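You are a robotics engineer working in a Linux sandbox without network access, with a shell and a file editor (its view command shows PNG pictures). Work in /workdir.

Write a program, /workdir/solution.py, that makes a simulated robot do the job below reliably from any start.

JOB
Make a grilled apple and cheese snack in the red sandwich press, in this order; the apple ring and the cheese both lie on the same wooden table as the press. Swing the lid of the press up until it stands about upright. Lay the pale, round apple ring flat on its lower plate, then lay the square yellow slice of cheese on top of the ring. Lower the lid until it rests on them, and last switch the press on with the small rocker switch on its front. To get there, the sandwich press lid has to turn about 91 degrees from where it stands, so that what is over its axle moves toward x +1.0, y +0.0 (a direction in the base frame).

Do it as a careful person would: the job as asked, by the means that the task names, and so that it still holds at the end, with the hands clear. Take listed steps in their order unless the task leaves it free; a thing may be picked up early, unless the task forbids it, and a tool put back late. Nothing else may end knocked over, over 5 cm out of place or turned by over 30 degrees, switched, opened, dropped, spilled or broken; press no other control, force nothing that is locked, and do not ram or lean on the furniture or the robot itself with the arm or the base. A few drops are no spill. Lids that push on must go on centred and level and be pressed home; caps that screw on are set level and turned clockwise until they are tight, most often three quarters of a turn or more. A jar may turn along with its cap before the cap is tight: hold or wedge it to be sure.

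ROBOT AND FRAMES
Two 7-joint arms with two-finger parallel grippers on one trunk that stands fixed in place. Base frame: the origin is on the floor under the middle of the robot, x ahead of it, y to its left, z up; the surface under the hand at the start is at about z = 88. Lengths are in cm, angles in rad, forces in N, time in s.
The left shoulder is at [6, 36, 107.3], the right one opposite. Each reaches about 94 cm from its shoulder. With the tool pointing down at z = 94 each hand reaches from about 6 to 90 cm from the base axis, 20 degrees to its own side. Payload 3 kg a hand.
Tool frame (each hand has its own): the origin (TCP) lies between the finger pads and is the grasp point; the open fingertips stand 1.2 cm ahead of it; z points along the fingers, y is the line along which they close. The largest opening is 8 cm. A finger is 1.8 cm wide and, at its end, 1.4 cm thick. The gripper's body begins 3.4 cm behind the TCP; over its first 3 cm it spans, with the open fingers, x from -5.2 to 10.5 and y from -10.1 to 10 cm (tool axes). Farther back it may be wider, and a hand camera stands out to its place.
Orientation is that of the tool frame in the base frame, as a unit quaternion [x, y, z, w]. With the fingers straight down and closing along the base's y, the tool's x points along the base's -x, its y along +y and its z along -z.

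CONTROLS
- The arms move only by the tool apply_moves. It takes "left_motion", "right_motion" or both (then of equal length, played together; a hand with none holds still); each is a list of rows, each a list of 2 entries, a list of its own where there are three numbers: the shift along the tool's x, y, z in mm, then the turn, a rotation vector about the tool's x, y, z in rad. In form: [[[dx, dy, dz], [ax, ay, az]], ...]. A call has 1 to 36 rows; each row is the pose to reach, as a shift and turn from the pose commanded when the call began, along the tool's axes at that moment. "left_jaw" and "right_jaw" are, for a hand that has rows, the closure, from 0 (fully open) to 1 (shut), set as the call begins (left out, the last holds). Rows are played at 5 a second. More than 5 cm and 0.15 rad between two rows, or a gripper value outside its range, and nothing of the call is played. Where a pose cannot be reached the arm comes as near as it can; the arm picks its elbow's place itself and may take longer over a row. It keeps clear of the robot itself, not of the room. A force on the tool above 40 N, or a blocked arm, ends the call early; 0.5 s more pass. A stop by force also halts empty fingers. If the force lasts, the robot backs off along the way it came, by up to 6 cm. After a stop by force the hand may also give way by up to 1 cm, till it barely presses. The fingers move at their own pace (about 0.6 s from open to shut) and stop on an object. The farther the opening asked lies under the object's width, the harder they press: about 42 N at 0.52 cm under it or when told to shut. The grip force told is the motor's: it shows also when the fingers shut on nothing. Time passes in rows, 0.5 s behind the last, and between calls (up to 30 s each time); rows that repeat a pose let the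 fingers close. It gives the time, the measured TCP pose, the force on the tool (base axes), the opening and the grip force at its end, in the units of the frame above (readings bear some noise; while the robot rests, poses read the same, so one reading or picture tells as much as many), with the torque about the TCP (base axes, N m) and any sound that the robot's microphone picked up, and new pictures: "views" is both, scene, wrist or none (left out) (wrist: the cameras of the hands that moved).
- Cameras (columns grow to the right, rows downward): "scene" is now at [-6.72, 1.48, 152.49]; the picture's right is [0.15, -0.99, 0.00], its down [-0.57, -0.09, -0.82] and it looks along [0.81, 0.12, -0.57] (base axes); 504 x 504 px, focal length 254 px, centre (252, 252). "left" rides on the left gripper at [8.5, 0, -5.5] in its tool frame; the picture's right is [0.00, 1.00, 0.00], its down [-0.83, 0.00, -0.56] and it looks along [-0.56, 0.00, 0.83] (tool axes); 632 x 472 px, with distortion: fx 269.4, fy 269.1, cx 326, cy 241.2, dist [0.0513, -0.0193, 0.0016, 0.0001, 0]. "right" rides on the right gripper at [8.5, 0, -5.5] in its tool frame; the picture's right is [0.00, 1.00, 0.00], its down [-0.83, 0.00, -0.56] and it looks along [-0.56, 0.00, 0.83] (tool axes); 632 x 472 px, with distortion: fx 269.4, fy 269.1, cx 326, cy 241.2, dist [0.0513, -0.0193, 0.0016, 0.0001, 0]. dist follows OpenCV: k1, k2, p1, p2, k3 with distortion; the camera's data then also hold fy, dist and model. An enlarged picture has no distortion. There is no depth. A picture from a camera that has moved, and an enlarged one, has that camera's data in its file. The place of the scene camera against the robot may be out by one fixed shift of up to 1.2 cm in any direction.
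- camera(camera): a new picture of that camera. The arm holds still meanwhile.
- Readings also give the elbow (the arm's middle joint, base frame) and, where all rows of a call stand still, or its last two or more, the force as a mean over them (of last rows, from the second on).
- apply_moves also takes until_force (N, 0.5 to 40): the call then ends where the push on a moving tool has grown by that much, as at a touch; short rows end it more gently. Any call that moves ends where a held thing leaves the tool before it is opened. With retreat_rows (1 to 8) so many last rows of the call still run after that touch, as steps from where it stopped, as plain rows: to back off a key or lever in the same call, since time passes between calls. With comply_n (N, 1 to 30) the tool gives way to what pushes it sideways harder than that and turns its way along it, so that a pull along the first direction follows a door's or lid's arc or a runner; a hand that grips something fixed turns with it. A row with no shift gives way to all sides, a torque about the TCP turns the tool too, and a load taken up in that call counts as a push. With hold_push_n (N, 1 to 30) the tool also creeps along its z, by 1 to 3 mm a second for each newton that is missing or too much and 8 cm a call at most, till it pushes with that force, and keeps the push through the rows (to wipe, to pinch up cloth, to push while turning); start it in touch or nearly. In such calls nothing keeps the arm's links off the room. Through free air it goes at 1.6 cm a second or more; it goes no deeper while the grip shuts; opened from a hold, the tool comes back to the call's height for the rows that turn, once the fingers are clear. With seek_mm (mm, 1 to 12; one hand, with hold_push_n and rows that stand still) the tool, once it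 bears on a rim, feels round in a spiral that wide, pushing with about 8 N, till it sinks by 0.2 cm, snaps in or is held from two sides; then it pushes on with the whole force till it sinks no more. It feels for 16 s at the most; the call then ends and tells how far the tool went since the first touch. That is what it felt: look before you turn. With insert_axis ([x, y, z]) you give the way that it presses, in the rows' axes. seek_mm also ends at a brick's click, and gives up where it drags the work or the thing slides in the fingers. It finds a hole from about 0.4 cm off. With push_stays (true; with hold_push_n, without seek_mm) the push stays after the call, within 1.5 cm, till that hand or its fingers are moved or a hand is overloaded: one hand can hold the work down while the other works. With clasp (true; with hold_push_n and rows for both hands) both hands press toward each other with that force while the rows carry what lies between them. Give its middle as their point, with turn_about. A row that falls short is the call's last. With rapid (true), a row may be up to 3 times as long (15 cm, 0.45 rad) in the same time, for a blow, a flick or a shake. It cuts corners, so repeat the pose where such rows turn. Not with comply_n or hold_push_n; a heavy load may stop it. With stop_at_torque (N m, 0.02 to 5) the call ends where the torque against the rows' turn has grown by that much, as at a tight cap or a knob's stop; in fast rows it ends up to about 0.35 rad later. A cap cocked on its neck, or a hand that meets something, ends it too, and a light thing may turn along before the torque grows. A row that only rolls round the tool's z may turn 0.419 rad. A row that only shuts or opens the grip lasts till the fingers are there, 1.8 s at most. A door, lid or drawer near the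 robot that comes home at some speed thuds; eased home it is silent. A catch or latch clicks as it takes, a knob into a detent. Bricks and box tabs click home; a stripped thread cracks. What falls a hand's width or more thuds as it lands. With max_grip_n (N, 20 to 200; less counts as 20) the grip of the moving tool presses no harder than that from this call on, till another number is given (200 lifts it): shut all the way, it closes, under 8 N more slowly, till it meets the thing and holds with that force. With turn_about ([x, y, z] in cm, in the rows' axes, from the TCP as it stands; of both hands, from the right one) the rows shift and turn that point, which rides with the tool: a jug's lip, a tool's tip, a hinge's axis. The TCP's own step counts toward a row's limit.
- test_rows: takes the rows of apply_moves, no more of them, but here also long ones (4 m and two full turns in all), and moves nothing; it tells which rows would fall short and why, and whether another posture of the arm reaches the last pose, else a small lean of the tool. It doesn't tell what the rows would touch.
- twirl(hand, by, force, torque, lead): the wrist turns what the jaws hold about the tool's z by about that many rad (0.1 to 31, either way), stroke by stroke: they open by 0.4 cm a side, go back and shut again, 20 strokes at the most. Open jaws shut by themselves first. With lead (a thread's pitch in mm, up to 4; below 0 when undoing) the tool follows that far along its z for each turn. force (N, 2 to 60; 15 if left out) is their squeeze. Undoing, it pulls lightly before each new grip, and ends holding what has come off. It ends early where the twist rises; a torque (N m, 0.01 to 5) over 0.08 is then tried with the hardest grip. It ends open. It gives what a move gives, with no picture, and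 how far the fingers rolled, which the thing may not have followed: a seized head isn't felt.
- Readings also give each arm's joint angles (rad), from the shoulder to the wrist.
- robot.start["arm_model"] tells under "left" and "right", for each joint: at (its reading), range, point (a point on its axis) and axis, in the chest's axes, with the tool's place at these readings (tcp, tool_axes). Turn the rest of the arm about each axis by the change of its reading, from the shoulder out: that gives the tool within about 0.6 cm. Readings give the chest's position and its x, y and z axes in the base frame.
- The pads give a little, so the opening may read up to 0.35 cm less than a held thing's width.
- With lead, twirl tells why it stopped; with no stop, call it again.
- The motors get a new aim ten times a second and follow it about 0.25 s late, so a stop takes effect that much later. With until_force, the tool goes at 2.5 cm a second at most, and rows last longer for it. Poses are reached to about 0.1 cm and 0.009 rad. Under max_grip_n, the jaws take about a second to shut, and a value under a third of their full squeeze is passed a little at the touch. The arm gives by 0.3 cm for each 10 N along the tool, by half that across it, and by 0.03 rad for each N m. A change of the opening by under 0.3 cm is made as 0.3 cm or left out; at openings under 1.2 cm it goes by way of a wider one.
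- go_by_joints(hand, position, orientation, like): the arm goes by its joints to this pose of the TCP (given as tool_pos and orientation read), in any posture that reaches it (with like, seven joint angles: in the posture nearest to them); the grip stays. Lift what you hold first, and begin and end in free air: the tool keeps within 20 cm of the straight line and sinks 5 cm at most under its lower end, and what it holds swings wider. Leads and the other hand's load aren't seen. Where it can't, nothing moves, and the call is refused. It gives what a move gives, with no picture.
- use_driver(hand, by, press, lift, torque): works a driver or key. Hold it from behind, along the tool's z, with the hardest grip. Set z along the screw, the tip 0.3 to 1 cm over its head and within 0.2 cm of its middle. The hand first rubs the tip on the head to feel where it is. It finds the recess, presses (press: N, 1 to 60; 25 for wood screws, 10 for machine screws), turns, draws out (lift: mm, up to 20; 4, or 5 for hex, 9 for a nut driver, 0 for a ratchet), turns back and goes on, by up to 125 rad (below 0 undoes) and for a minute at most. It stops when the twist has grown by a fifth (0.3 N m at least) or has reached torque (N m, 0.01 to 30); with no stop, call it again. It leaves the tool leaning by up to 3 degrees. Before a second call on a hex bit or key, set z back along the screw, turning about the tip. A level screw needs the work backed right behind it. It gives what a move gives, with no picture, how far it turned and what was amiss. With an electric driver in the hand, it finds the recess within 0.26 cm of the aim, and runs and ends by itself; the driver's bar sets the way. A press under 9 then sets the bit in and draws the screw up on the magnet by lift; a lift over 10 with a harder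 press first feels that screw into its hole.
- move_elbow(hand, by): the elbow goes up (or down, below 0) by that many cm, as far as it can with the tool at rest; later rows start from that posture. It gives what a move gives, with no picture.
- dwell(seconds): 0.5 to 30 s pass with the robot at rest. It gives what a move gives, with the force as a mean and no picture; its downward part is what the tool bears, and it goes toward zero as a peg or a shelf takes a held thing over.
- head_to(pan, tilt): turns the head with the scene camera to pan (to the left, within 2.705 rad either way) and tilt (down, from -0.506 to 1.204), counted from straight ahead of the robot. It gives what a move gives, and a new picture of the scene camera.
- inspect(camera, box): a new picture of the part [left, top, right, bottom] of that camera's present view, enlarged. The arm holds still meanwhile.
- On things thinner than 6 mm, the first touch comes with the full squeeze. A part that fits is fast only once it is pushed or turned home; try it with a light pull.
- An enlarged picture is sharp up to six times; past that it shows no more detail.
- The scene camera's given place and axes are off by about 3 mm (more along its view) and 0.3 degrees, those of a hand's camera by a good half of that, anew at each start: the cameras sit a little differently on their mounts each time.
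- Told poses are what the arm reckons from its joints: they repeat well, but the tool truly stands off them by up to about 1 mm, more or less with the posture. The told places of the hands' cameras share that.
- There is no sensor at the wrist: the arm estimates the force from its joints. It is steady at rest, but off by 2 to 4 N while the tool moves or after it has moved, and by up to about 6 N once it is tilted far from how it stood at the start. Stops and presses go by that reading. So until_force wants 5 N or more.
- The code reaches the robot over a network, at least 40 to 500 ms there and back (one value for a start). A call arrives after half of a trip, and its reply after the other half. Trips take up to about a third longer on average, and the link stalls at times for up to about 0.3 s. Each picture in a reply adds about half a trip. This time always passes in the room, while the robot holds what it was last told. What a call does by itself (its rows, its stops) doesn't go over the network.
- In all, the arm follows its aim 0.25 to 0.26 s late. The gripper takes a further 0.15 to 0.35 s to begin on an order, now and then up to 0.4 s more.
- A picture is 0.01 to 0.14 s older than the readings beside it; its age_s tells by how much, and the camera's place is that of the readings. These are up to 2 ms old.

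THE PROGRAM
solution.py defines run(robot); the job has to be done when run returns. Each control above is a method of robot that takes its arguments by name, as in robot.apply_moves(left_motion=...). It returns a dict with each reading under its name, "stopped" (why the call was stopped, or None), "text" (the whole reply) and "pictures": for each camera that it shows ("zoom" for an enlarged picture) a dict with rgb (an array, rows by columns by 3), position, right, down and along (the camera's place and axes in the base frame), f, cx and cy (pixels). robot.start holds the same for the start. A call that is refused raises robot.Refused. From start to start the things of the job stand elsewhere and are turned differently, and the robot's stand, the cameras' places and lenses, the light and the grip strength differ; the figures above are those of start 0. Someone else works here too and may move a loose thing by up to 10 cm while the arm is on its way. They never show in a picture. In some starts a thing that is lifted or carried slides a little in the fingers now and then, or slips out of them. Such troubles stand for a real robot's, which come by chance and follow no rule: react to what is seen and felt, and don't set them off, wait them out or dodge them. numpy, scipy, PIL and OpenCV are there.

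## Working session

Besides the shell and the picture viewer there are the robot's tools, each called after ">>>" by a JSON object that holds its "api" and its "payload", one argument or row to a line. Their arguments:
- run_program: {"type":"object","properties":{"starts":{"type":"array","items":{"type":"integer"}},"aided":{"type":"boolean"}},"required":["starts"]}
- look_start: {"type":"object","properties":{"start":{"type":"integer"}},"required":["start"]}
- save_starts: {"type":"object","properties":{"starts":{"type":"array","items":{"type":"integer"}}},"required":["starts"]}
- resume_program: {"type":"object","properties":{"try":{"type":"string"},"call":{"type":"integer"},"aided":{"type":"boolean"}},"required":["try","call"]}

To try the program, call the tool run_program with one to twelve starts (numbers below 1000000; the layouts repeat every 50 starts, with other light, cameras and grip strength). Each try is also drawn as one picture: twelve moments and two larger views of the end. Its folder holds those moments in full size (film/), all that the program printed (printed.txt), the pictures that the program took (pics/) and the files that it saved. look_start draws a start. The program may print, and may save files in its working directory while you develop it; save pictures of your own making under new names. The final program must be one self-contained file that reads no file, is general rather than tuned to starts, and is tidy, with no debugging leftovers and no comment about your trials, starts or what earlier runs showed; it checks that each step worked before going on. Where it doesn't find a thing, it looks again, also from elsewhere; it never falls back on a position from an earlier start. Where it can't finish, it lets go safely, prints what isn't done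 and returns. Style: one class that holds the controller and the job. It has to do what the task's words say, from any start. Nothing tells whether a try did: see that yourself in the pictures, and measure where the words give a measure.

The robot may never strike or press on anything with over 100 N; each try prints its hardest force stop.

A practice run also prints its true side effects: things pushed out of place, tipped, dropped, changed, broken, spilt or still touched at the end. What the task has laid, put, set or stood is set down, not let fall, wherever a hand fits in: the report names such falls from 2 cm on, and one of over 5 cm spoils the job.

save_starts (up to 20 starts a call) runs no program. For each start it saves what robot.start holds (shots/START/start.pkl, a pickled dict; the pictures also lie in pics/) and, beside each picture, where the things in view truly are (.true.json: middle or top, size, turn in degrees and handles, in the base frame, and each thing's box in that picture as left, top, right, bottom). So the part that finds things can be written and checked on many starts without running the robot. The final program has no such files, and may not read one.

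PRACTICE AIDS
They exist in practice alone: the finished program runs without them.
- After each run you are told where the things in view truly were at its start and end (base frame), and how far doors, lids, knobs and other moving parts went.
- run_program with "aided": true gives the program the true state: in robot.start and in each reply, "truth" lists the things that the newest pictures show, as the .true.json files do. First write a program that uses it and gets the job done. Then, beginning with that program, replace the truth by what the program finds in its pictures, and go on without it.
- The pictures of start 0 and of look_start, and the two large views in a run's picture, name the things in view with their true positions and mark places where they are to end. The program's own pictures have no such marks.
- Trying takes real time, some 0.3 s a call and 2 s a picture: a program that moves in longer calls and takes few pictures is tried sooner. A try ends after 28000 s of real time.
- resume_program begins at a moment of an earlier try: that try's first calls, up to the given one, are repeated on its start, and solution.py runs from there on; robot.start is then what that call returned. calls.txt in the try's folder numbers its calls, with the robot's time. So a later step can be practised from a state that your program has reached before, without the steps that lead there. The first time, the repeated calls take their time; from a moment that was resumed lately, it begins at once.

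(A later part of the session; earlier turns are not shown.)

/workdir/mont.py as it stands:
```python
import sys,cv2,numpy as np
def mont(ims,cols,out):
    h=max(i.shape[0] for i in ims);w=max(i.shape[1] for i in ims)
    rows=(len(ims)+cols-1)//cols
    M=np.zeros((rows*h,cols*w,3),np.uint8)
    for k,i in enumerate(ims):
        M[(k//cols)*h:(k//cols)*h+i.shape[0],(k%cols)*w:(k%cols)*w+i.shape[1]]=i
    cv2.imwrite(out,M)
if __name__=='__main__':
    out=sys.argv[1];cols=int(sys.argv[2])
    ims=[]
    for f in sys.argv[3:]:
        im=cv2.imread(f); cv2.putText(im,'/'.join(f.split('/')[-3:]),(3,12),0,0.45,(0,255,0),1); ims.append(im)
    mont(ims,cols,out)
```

View /workdir/v/a.png

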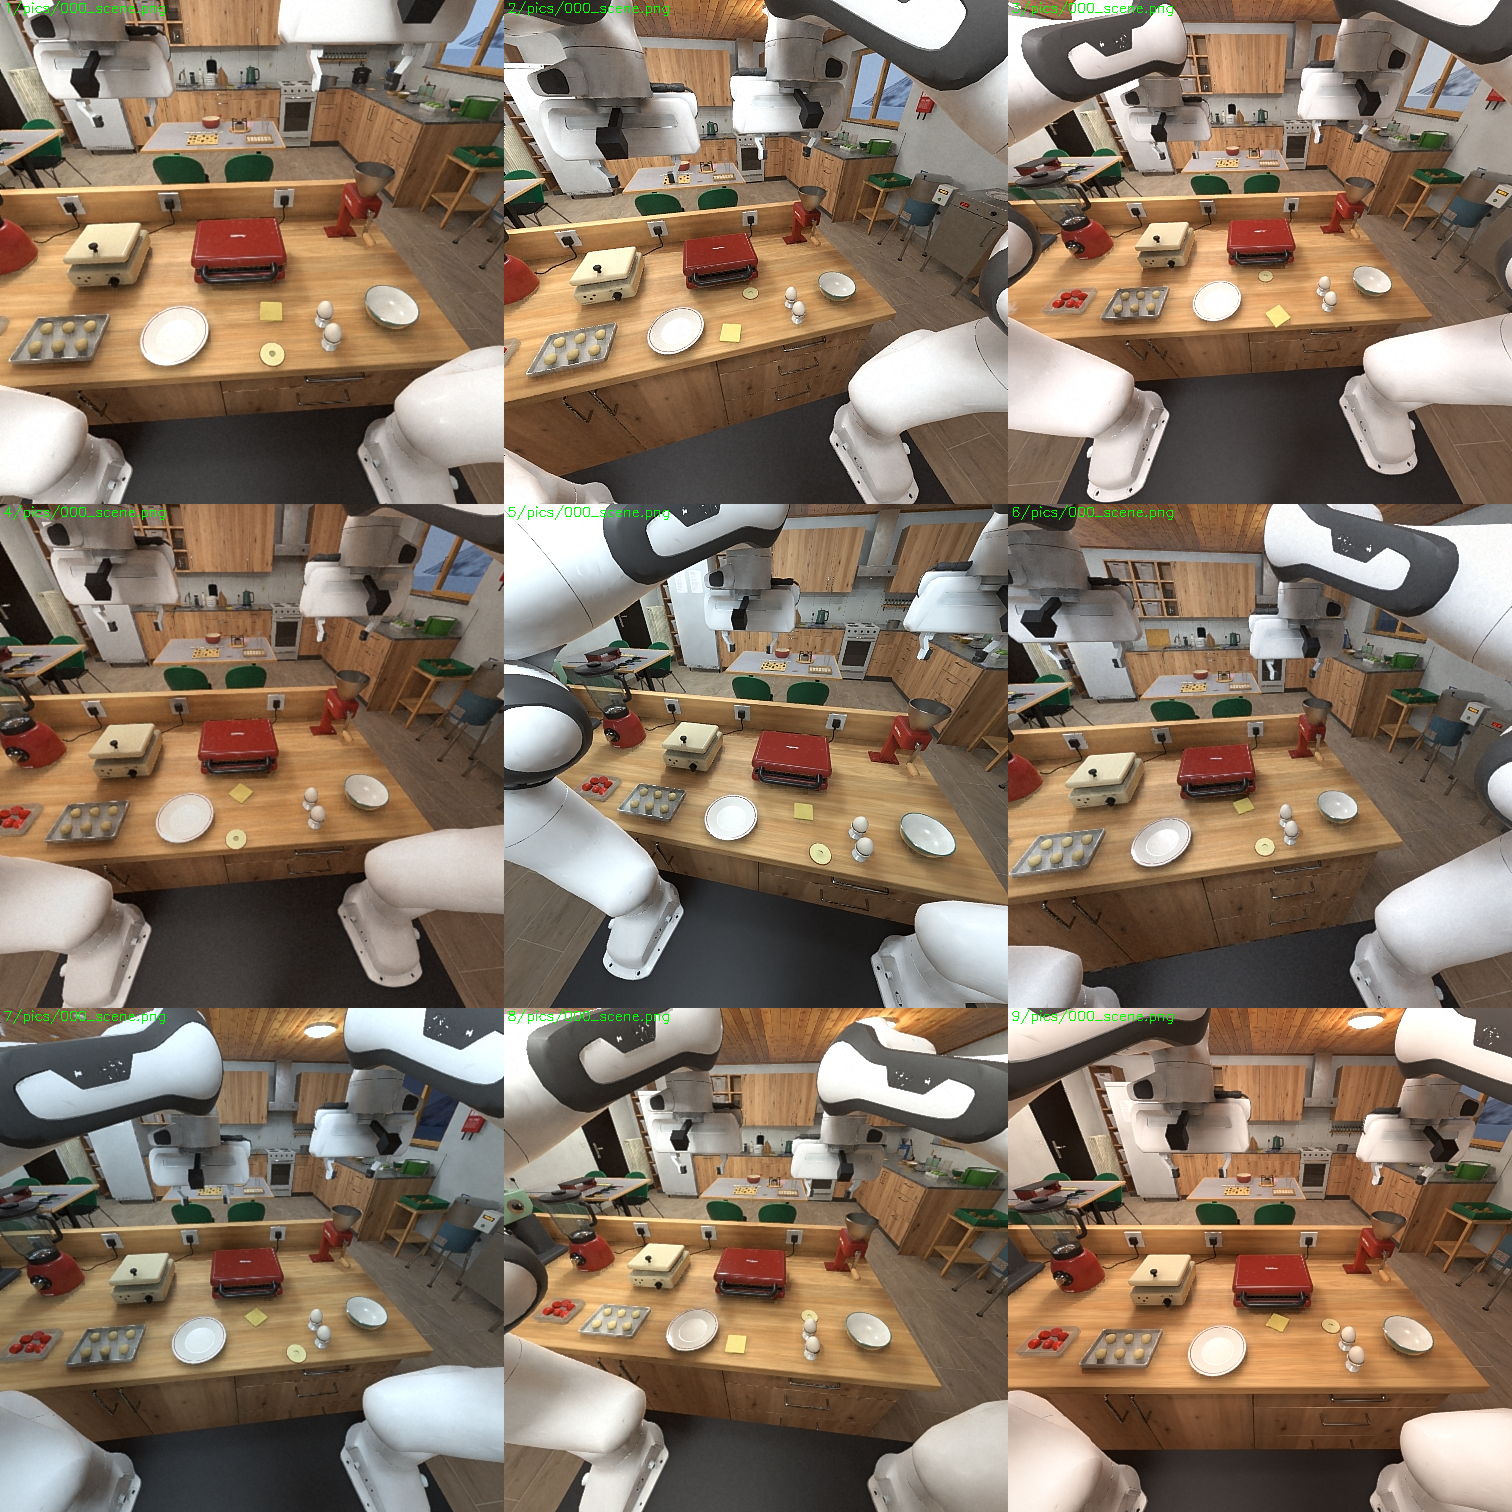

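View /workdir/v/b.png

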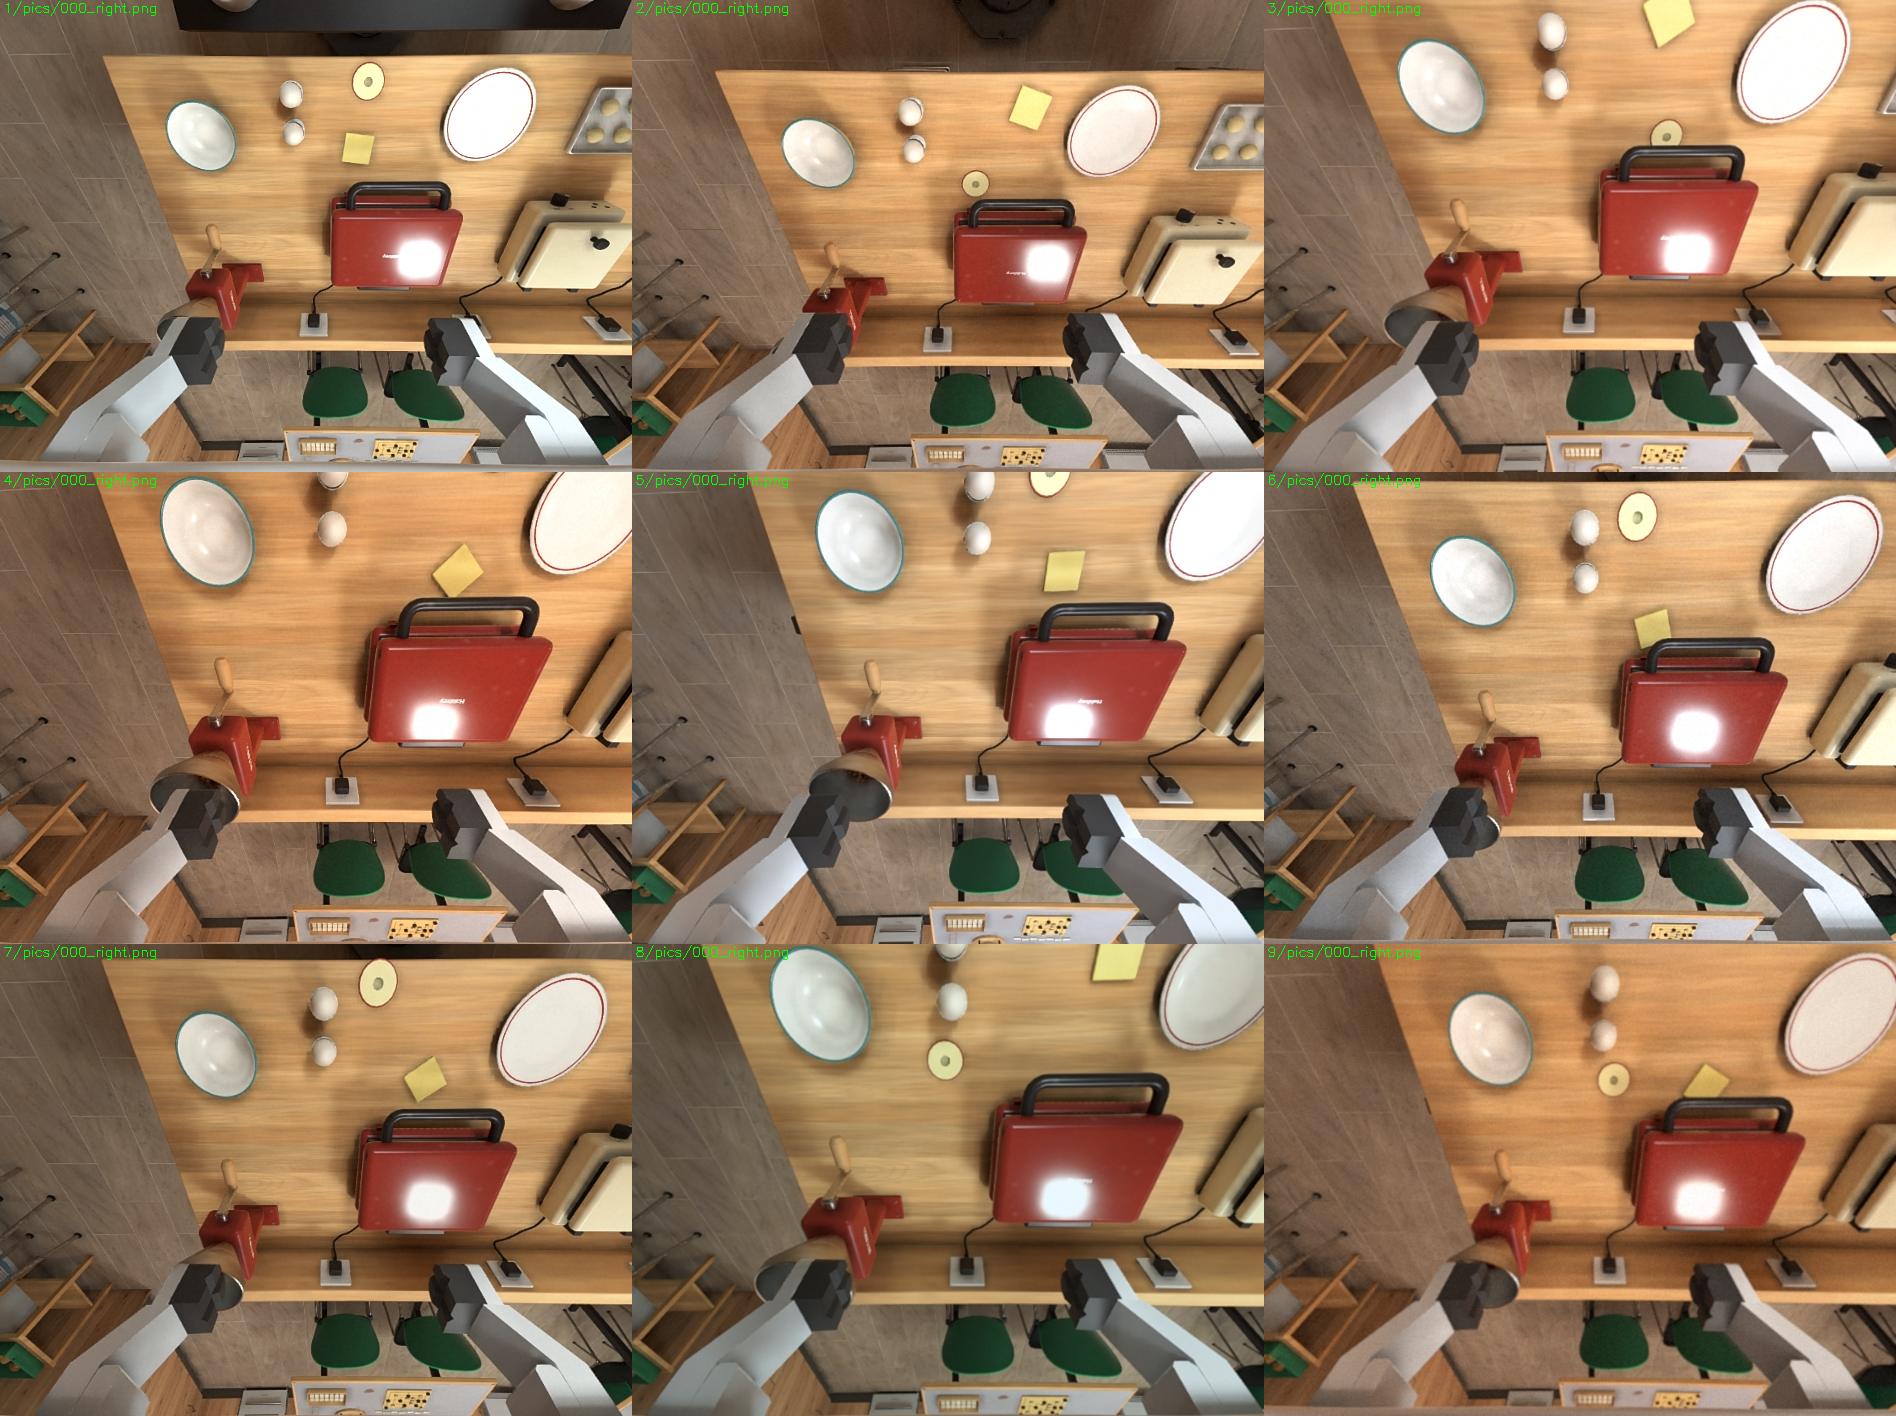

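```bash
cd /workdir; cat > base.py <<'E'
import numpy as np, cv2, pickle
from scipy.spatial.transform import Rotation as Rot, Slerp
DOWN=np.array([[-1.,0,0],[0,1,0],[0,0,-1]])
def rz(a): return Rot.from_euler('z',a,degrees=True).as_matrix()
def ry(a): return Rot.from_euler('y',a,degrees=True).as_matrix()
def rx(a): return Rot.from_euler('x',a,degrees=True).as_matrix()
def ori(pitch=90,yaw=0,roll=0):
    return rz(yaw)@ry(pitch-90)@DOWN@rz(roll)
class B:
    def __init__(s,robot):
        s.r=robot; s.last=robot.start; s.n=0
        s.truth={t['name']:t for t in robot.start.get('truth',[])}
    def pose(s,h):
        return np.array(s.last[h+'_tool_pos']),Rot.from_quat(s.last[h+'_orientation']).as_matrix()
    def rows(s,h,way,step=4.,turn=.13):
        p0,R0=s.pose(h); rows=[]; p,R=p0,R0
        for q,Q in way:
            q=np.array(q,float); rv=Rot.from_matrix(R.T@Q).as_rotvec()
            n=max(1,int(np.ceil(max(np.linalg.norm(q-p)/step,np.linalg.norm(rv)/turn))))
            for k in range(1,n+1):
                pk=p+(q-p)*k/n; Rk=R@Rot.from_rotvec(rv*k/n).as_matrix()
                rows.append([(R0.T@(pk-p0)*10).tolist(),Rot.from_matrix(R0.T@Rk).as_rotvec().tolist()])
            p,R=q,Q
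        return rows
    def go(s,h,way,jaw=None,step=4.,turn=.13,hold=0,**kw):
        rows=s.rows(h,way,step,turn); rows+=[rows[-1]]*hold
        assert len(rows)<=36,len(rows)
        kw[h+'_motion']=rows
        if jaw is not None: kw[h+'_jaw']=jaw
        s.last=s.r.apply_moves(**kw); s.show(h,way[-1]); return s.last
    def show(s,h,goal=None):
        r=s.last; p,R=s.pose(h); e=''
        if goal is not None: e='err %s %.3f'%(np.round(p-goal[0],2),Rot.from_matrix(R.T@goal[1]).magnitude())
        print('t=%.1f'%r['time'],h,p,e,'F',r[h+'_contact_force'],'T',r[h+'_torque'],'w',r[h+'_grip_width'],r[h+'_grip_force'],'q',r[h+'_joint angles'],r['stopped'],r.get('sound',''))
    def pic(s,cam,name,box=None):
        r=s.r.camera(camera=cam) if box is None else s.r.inspect(camera=cam,box=box)
        p=r['pictures'][cam if box is None else 'zoom']
        pickle.dump({'pic':p,'truth':r.get('truth')},open(name+'.pkl','wb'))
        return p
E
cat > ex1.py <<'E'
def run(robot):
    b=B(robot)
    print(robot.start['truth'])
    px,py,pz=b.truth['sandwich press lid']['pivot']
    b.pic('scene','s0',[220,220,330,330])
    # the left camera looks at the right hand
    r=b.go('left',[((45,30,135),ori())]); print(r['text']); print(r.keys())
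    b.go('right',[((px-40,py-5,110),ori(80))])
    b.pic('right','r1')
    b.go('right',[((px-36,py-9,98),ori(70))])
    b.pic('right','r2')
    b.pic('right','r2z',[226,200,426,400])
    b.go('right',[((px-38,py-9,93.5),ori(60))])
    b.pic('right','r3')
    b.pic('right','r3z',[246,200,406,360])
    b.pic('scene','s1',[220,200,400,380])
    b.go('right',[((px-38,py-9,110),ori(60)),((45,-5,115),ori(90))])
    b.go('left',[((45,22,118),ori(50,-90))])
    b.pic('left','l1')
    b.pic('scene','s2',[180,100,380,300])
    b.go('left',[((45,30,135),ori())])
    b.go('right',[((px-20,py-28,112),ori(70,60))])
    b.pic('right','r4')
E
cat base.py ex1.py > solution.py
```

```text
(no output)
```

>>> {"api": "run_program", "payload": {
  "starts": [0],
  "aided": true
}}

```text
start 0: the program ran to its end; ended at 20 s after 18 calls; force stops 0; side effects: none; picture: runs/003_start0/film.png
truly, at the start (base frame, cm): sandwich press lid middle [70.3, 5.0, 97.3], turned to -0.0 degrees (shut 0.0, open 100.0); apple ring middle [52.8, 7.5, 88.3], turned 161.0 degrees; raclette cheese middle [43.3, -3.6, 88.4], turned 12.0 degrees; sandwich press switch middle [58.9, -6.0, 90.8], turned to -7.0 degrees (shut -7.0, open 7.0)
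truly, at the end (base frame, cm): sandwich press lid middle [70.3, 5.0, 97.3], turned to -0.0 degrees (shut 0.0, open 100.0); apple ring middle [52.8, 7.5, 88.3], turned 161.0 degrees; raclette cheese middle [43.3, -3.6, 88.4], turned 12.0 degrees; sandwich press switch middle [58.9, -6.0, 90.8], turned to -7.0 degrees (shut -7.0, open 7.0); nut mill crank middle [66.6, -37.0, 102.5], turned to 0.0 degrees (shut 0.0, open 360.0); white egg middle [44.0, -18.0, 94.2], turned -91.0 degrees; egg cup middle [44.0, -18.0, 90.2], turned -90.0 degrees; baking bowl middle [45.0, -37.0, 91.0], turned 144.0 degrees; white egg middle [37.0, -18.0, 94.2], turned -91.0 degrees; sandwich press middle [72.6, 5.0, 91.4], turned -90.0 degrees; egg cup middle [37.0, -18.0, 90.2], turned -90.0 degrees; sandwich press plug middle [98.8, -15.0, 97.5], turned -90.0 degrees; sandwich press cord middle [92.3, -10.9, 89.4]; top tin drawer middle [53.7, -20.0, 73.1], slid to 0.0 (shut 0.0, open 41.0)
truly, parts that move: sandwich press lid turns from 0 (shut) to 100 (open) degrees: -0 at the start, -0 to -0 on the way, -0 at the end; sandwich press switch turns from -7 (shut) to 7 (open) degrees: -7 at the start, -7 to -7 on the way, -7 at the end; top tin drawer slides from 0 (shut) to 410 (open) mm: 0 at the start, 0 to 0 on the way, 0 at the end; nut mill crank turns from 0 (shut) to 360 (open) degrees: 0 at the start, 0 to 0 on the way, 0 at the end; wafer iron dial turns from 0 (shut) to 60 (open) degrees: 0 at the start, 0 to 0 on the way, 0 at the end
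.6
left_tool_pos: [44.98, 30.07, 134.98]
left_orientation: [0.0, 1.0, -0.002, -0.001]
left_contact_force: [0.9, -1.3, 1.0]
left_torque: [0.21, -0.18, 0.06]
left_grip_width: 8.0
left_grip_force: 0.0
left_joint angles: [0.169, -0.414, -0.014, 1.773, -0.002, 1.782, 0.155]
left_elbow: [0.9, 37.0, 139.5]
right_tool_pos: [39.47, -11.18, 139.31]
right_orientation: [-0.001, 1.0, 0.0, 0.0]
right_contact_force: [0.7, 0.3, -0.1]
right_torque: [-0.07, 0.05, 0.0]
right_grip_width: 8.0
right_grip_force: 0.0
right_joint angles: [0.393, -0.288, 0.185, 1.527, 0.056, 1.899, 0.585]
right_elbow: [4.27, -35.09, 139.9]
left joints allow a turn about the tool's z of: [5.061, -2.094]
chest position: [-0.02, -0.03, 107.29]
chest axes: [[1.0, 0.0, 0.0001], [0.0, 1.0, 0.0002], [-0.0001, -0.0002, 1.0]]
head pan, tilt: [0.152, 0.613]
dict_keys(['stopped', 'text', 'time', 'left_tool_pos', 'left_orientation', 'left_contact_force', 'left_torque', 'left_grip_width', 'left_grip_force', 'left_joint angles', 'left_elbow', 'right_tool_pos', 'right_orientation', 'right_contact_force', 'right_torque', 'right_grip_width', 'right_grip_force', 'right_joint angles', 'right_elbow', "left joints allow a turn about the tool's z of", 'chest position', 'chest axes', 'head pan, tilt', 'truth', 'pictures'])
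t=3.8 right [ 44.31  -0.   110.08] err [-0.09 -0.    0.08] 0.006 F [-1.8, -0.1, -0.1] T [-0.11, -0.27, 0.02] w 8.0 0.0 q [0.408, -0.162, 0.365, 2.201, -0.08, 0.969, 0.819] None 
t=5.4 right [48.44 -3.94 97.92] err [ 0.04  0.06 -0.08] 0.004 F [-0.8, 0.7, 0.9] T [-0.27, -0.11, -0.01] w 8.0 0.0 q [0.316, -0.01, 0.349, 2.421, -0.449, 0.497, 1.033] None 
t=6.7 right [46.45 -4.07 93.52] err [ 0.05 -0.07  0.02] 0.006 F [-0.5, 1.8, 1.5] T [-0.36, 0.03, 0.1] w 8.0 0.1 q [0.318, 0.047, 0.333, 2.489, -1.1, 0.365, 1.641] None 
t=10.0 right [ 45.01  -5.   114.98] err [ 0.01  0.   -0.02] 0.009 F [0.0, 0.2, -1.4] T [-0.03, -0.11, -0.05] w 8.0 0.1 q [0.518, -0.199, 0.14, 2.086, 0.037, 1.25, 0.642] None 
t=13.2 left [ 44.95  21.99 117.98] err [-0.05 -0.01 -0.02] 0.006 F [1.5, 1.6, 2.0] T [0.13, 0.15, -0.29] w 8.0 0.1 q [0.691, -0.625, -0.508, 2.445, 0.431, 1.115, -1.499] None 
t=16.9 left [ 45.01  30.03 135.1 ] err [0.01 0.03 0.1 ] 0.008 F [2.8, 2.1, 0.6] T [-0.09, 0.18, -0.15] w 8.0 0.0 q [0.148, -0.412, 0.005, 1.768, 0.0, 1.784, 0.161] None 
t=19.4 right [ 64.45 -23.05 112.06] err [ 0.05 -0.05  0.06] 0.011 F [-1.3, 1.3, 1.0] T [-0.39, -0.09, -0.1] w 8.0 0.1 q [0.382, 0.012, -0.229, 1.993, 0.337, 0.946, -1.072] None
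```

```bash
cd /workdir; ls -R runs/003_start0 | head -60; cat runs/003_start0/calls.txt; head -c 1500 runs/003_start0/printed.txt
```

```text
runs/003_start0:
calls.txt
film
film.png
l1.pkl
pics
printed.txt
r1.pkl
r2.pkl
r2z.pkl
r3.pkl
r3z.pkl
r4.pkl
s0.pkl
s1.pkl
s2.pkl
solution.py

runs/003_start0/film:
00_0s.png
01_0s.png
02_5s.png
03_5s.png
04_5s.png
05_13s.png
06_13s.png
07_19s.png
08_19s.png
09_19s.png
10_20s.png
11_20s.png

runs/003_start0/pics:
000_left.json
000_left.png
000_right.json
000_right.png
000_scene.json
000_scene.png
001_zoom.json
001_zoom.png
004_right.json
004_right.png
007_right.json
007_right.png
008_zoom.json
008_zoom.png
010_right.json
010_right.png
011_zoom.json
011_zoom.png
012_zoom.json
012_zoom.png
016_left.json
016_left.png
017_zoom.json
017_zoom.png
021_right.json
021_right.png
1 0.1 s inspect
2 1.6 s apply_moves
3 3.8 s apply_moves
4 3.9 s camera
5 5.4 s apply_moves
6 5.5 s camera
7 5.6 s inspect
8 6.7 s apply_moves
9 6.8 s camera
10 7.0 s inspect
11 7.1 s inspect
12 10.0 s apply_moves
13 13.2 s apply_moves
14 13.3 s camera
15 13.4 s inspect
16 16.9 s apply_moves
17 19.4 s apply_moves
18 19.4 s camera
[{'name': 'sandwich press lid', 'centre': [70.3, 5.0, 97.3], 'handles': [[54.3, 5.0, 96.5]], 'moves': 'turns', 'axis': [0.0, 1.0, 0.0], 'pivot': [84.4, 5.0, 95.1], 'now': -0.0, 'shut_open': [0.0, 100.0]}, {'name': 'apple ring', 'centre': [52.8, 7.5, 88.3], 'size': [6.6, 6.6, 0.6], 'yaw': 161.0, 'tilt': 0, 'foot_top_z': [88.0, 88.6]}, {'name': 'raclette cheese', 'centre': [43.3, -3.6, 88.4], 'size': [6.6, 6.6, 0.9], 'yaw': 12.0, 'tilt': 0, 'foot_top_z': [88.0, 88.9]}, {'name': 'sandwich press switch', 'centre': [58.9, -6.0, 90.8], 'handles': [[58.7, -6.0, 90.1]], 'moves': 'turns', 'axis': [0.0, -1.0, 0.0], 'pivot': [59.1, -6.0, 90.8], 'now':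 -7.0, 'shut_open': [-7.0, 7.0]}]
t=1.6 left [ 44.98  30.07 134.98] err [-0.02  0.07 -0.02] 0.004 F [0.9, -1.3, 1.0] T [0.21, -0.18, 0.06] w 8.0 0.0 q [0.169, -0.414, -0.014, 1.773, -0.002, 1.782, 0.155] None 
time: 1.6
left_tool_pos: [44.98, 30.07, 134.98]
left_orientation: [0.0, 1.0, -0.002, -0.001]
left_contact_force: [0.9, -1.3, 1.0]
left_torque: [0.21, -0.18, 0.06]
left_grip_width: 8.0
left_grip_force: 0.0
left_joint angles: [0.169, -0.414, -0.014, 1.773, -0.002, 1.782, 0.155]
left_elbow: [0.9, 37.0, 139.5]
right_tool_pos: [39.47, -11.18, 139.31]
right_orientation: [-0.001, 1.0, 0.0, 0.0]
right_contact_force: [0.7, 0.3, -0.1]
right_torque: [-0.07, 0.05, 0.0]
right_grip_width: 8.0
right_grip_force: 0.0
right_joint angles: [0.393, -0.288, 0.185, 1.527, 0.056, 1.899, 0.585]
right_elbow: [4.27, -35.09, 139.9]
left joints allow a turn about
```

View /workdir/runs/003_start0/film.png

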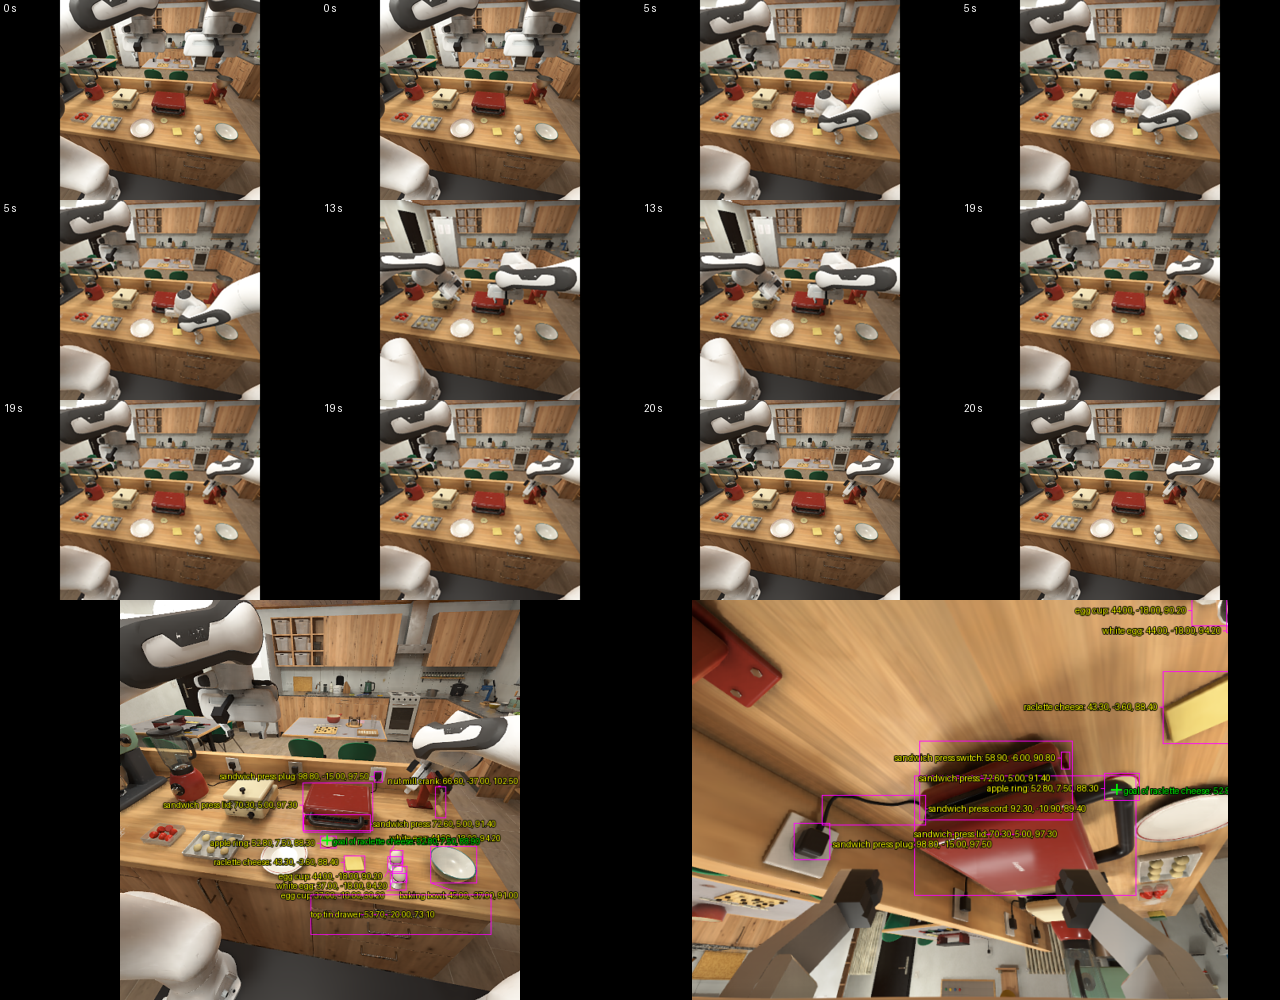

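```bash
cd /workdir; python3 mont.py v/a.png 3 $(ls runs/003_start0/pics/*.png | tail -n +4); cat runs/003_start0/pics/011_zoom.json
```

```text
{"position": [36.45, -4.09, 94.11], "right": [-0.0045, 1.0, -0.0016], "down": [0.4332, 0.0034, 0.9013], "along": [0.9013, 0.0034, -0.4333], "f": 801.2, "cx": 315.9, "cy": 122.5, "age_s": 0.044}
```

View /workdir/v/a.png

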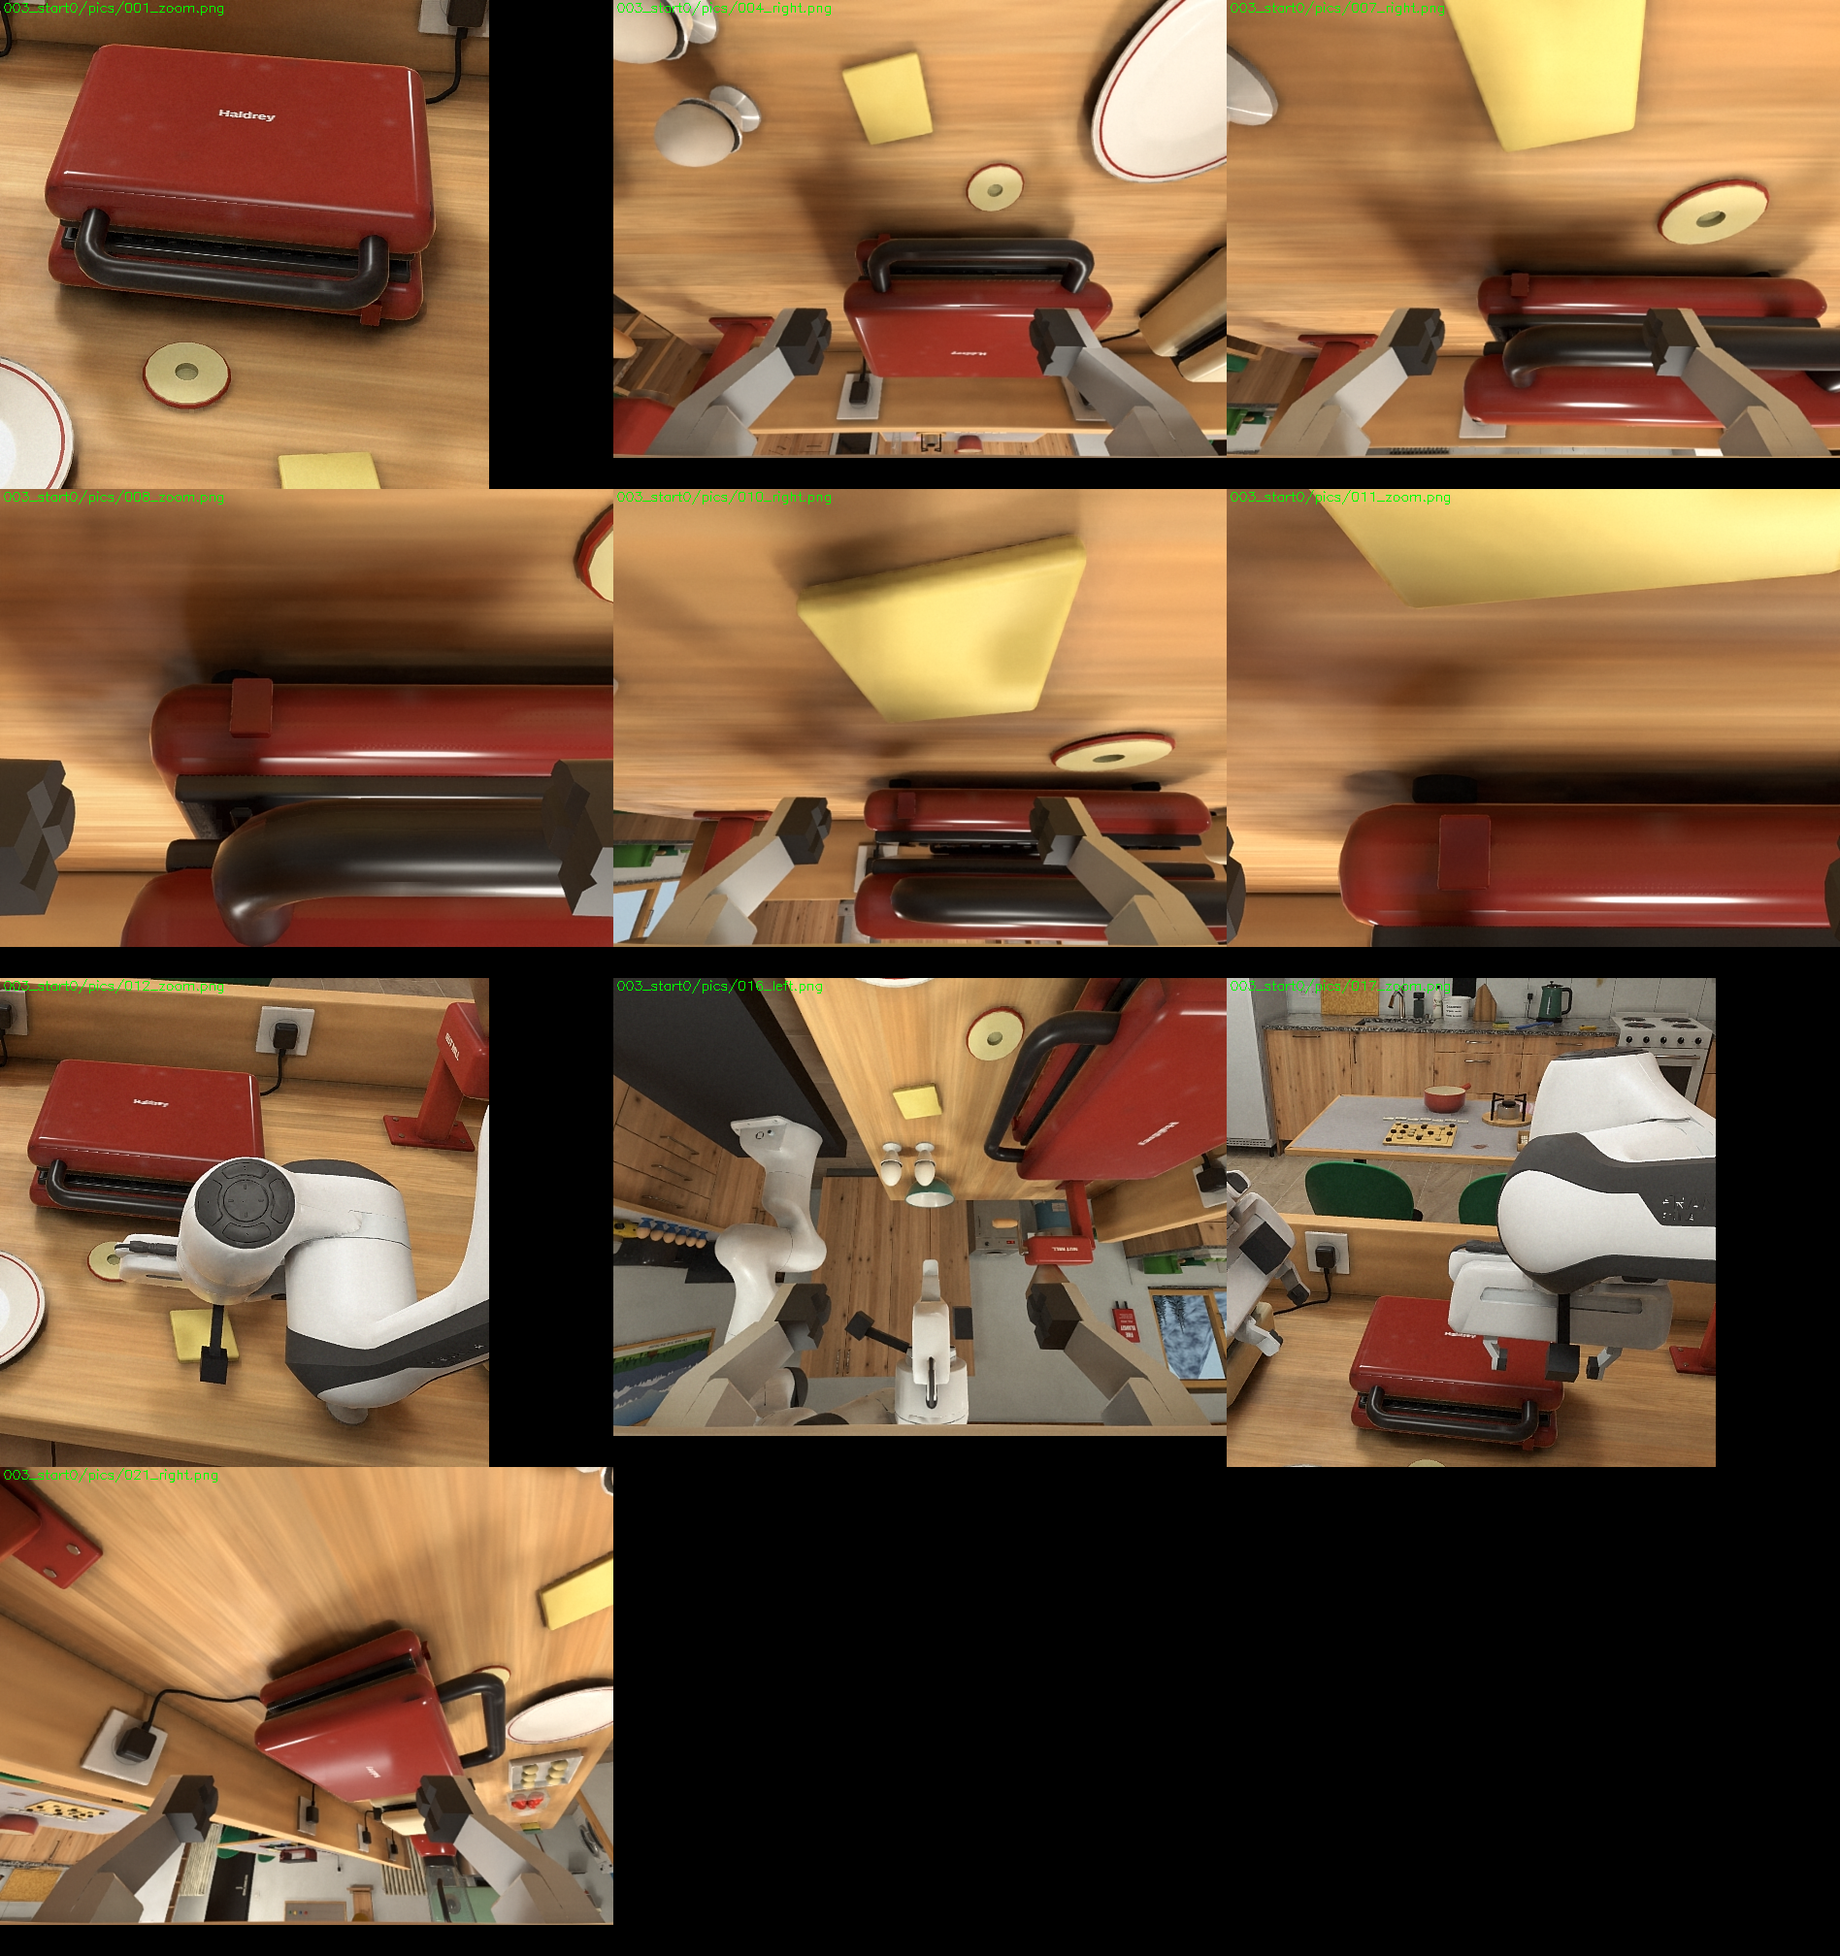

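```bash
cd /workdir; python3 -c "
import pickle,glob
seen={}
for f in sorted(glob.glob('runs/003_start0/*.pkl')):
    d=pickle.load(open(f,'rb'))
    for t in d['truth'] or []: seen[t['name']+str(t.get('centre'))]=t
for t in seen.values(): print(t)
"; cat shots/8/pics/000_right.true.json
python3 - <<'E'
import cv2
im=cv2.imread('/workdir/runs/003_start0/pics/016_left.png')
cv2.imwrite('/workdir/v/a.png',cv2.resize(im[270:472,220:430],None,fx=5,fy=5,interpolation=cv2.INTER_CUBIC))
E
cat runs/003_start0/pics/016_left.json
```

```text
{'name': 'sandwich press lid', 'centre': [70.3, 5.0, 97.3], 'handles': [[54.3, 5.0, 96.5]], 'moves': 'turns', 'axis': [0.0, 1.0, 0.0], 'pivot': [84.4, 5.0, 95.1], 'now': -0.0, 'shut_open': [0.0, 100.0]}
{'name': 'apple ring', 'centre': [52.8, 7.5, 88.3], 'size': [6.6, 6.6, 0.6], 'yaw': 161.0, 'tilt': 0, 'foot_top_z': [88.0, 88.6]}
{'name': 'second sandwich press plate', 'top': [70.9, 5.0, 93.8], 'size': [25.0, 17.9], 'yaw': -90.0}
{'name': 'raclette cheese', 'centre': [43.3, -3.6, 88.4], 'size': [6.6, 6.6, 0.9], 'yaw': 12.0, 'tilt': 0, 'foot_top_z': [88.0, 88.9]}
{'name': 'sandwich press switch', 'centre': [58.9, -6.0, 90.8], 'handles': [[58.7, -6.0, 90.1]], 'moves': 'turns', 'axis': [0.0, -1.0, 0.0], 'pivot': [59.1, -6.0, 90.8], 'now': -7.0, 'shut_open': [-7.0, 7.0]}
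{'name': 'white egg', 'centre': [44.0, -18.0, 94.2], 'size': [4.3, 4.3, 5.6], 'yaw': -91.0, 'tilt': 1, 'foot_top_z': [91.3, 97.0]}
{'name': 'white egg', 'centre': [37.0, -18.0, 94.2], 'size': [4.3, 4.3, 5.6], 'yaw': -91.0, 'tilt': 1, 'foot_top_z': [91.3, 97.0]}
{'name': 'egg cup', 'centre': [44.0, -18.0, 90.2], 'size': [4.6, 4.0, 4.4], 'yaw': -90.0, 'tilt': 0, 'foot_top_z': [88.0, 92.4]}
{'name': 'wafer plate', 'centre': [42.0, 23.0, 89.2], 'size': [18.0, 17.1, 2.4], 'yaw': -90.0, 'tilt': 0, 'foot_top_z': [88.0, 90.4]}
{'name': 'egg cup', 'centre': [37.0, -18.0, 90.2], 'size': [4.6, 4.0, 4.4], 'yaw': -90.0, 'tilt': 0, 'foot_top_z': [88.0, 92.4]}
{'name': 'sandwich press', 'centre': [72.6, 5.0, 91.4], 'size': [30.0, 26.3, 6.7], 'yaw': -90.0, 'tilt': 0, 'foot_top_z': [88.0, 94.7]}
{'name': 'wafer iron dial', 'centre': [59.8, 44.5, 92.2], 'handles': [[59.2, 44.5, 92.2]], 'moves': 'turns', 'axis': [1.0, 0.0, 0.0], 'pivot': [61.0, 44.5, 92.2], 'now': 0.0, 'shut_open': [0.0, 60.0]}
{'name': 'chilled dough ball', 'centre': [45.6, 46.9, 89.6], 'size': [3.2, 3.2, 2.6], 'yaw': -91.0, 'tilt': 15, 'foot_top_z': [87.8, 91.4]}
{'name': 'chilled dough ball', 'centre': [40.1, 46.9, 89.6], 'size': [3.2, 3.2, 2.6], 'yaw': -91.0, 'tilt': 15, 'foot_top_z': [87.8, 91.4]}
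{'name': 'baking bowl', 'centre': [45.0, -37.0, 91.0], 'size': [14.0, 13.3, 5.9], 'yaw': 144.0, 'tilt': 0, 'foot_top_z': [88.0, 93.9]}
{'name': 'nut mill crank', 'centre': [66.6, -37.0, 102.5], 'handles': [[65.0, -37.0, 100.5]], 'moves': 'turns', 'axis': [1.0, 0.0, 0.0], 'pivot': [70.5, -37.0, 108.0], 'now': 0.0, 'shut_open': [0.0, 360.0]}
{'name': 'top tin drawer', 'centre': [53.7, -20.0, 73.1], 'handles': [[31.6, -20.0, 79.3]], 'moves': 'slides', 'axis': [-1.0, 0.0, 0.0], 'now': 0.0, 'shut_open': [0.0, 41.0]}
{'name': 'sandwich press plug', 'centre': [98.8, -15.0, 97.5], 'size': [3.6, 4.0, 4.3], 'yaw': -90.0, 'tilt': 90, 'foot_top_z': [95.5, 99.5]}
{'name': 'sandwich press cord', 'centre': [92.3, -10.9, 89.4], 'corners': [[97.8, -14.8, 93.1], [84.0, -5.0, 90.0], [84.0, -5.0, 90.0], [97.3, -15.3, 89.7]], 'top_z': 94.5}
{"time_s": 0.0, "things": [{"name": "sandwich press lid", "centre": [65.3, 10.0, 97.3], "handles": [[49.3, 10.0, 96.5]], "moves": "turns", "axis": [0.0, 1.0, 0.0], "pivot": [79.4, 10.0, 95.1], "now": -0.0, "shut_open": [0.0, 100.0], "box": [360, 128, 552, 285]}, {"name": "apple ring", "centre": [47.6, -14.4, 88.3], "size": [6.6, 6.6, 0.6], "yaw": -141.0, "tilt": 0, "foot_top_z": [88.0, 88.6], "box": [295, 95, 332, 136]}, {"name": "raclette cheese", "centre": [33.1, 11.7, 88.4], "size": [6.6, 6.6, 0.9], "yaw": -89.0, "tilt": 0, "foot_top_z": [88.0, 88.9], "box": [459, -7, 514, 37]}, {"name": "sandwich press switch", "centre": [53.9, -1.0, 90.8], "handles": [[53.7, -1.0, 90.1]], "moves": "turns", "axis": [0.0, -1.0, 0.0], "pivot": [54.1, -1.0, 90.8], "now": -7.0, "shut_open": [-7.0, 7.0], "box": [381, 153, 390, 160]}, {"name": "nut mill crank", "centre": [61.6, -32.0, 102.5], "handles": [[60.0, -32.0, 100.5]], "moves": "turns", "axis": [1.0, 0.0, 0.0], "pivot":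 [65.5, -32.0, 108.0], "now": 0.0, "shut_open": [0.0, 360.0], "box": [189, 191, 219, 266]}, {"name": "white egg", "centre": [39.0, -13.0, 94.2], "size": [4.3, 4.3, 5.6], "yaw": -91.0, "tilt": 1, "foot_top_z": [91.3, 97.0], "box": [305, 40, 334, 75]}, {"name": "white egg", "centre": [32.0, -13.0, 94.2], "size": [4.3, 4.3, 5.6], "yaw": -91.0, "tilt": 1, "foot_top_z": [91.3, 97.0], "box": [303, -6, 335, 14]}]}{"position": [45.05, 32.02, 116.78], "right": [1.0, -0.0043, 0.0025], "down": [-0.0036, -0.2733, 0.9619], "along": [-0.0034, -0.9619, -0.2733], "f": 269.4, "cx": 326.0, "cy": 241.2, "fy": 269.1, "dist": [0.0513, -0.0193, 0.0016, 0.0001, 0], "model": "radial", "age_s": 0.045}
```

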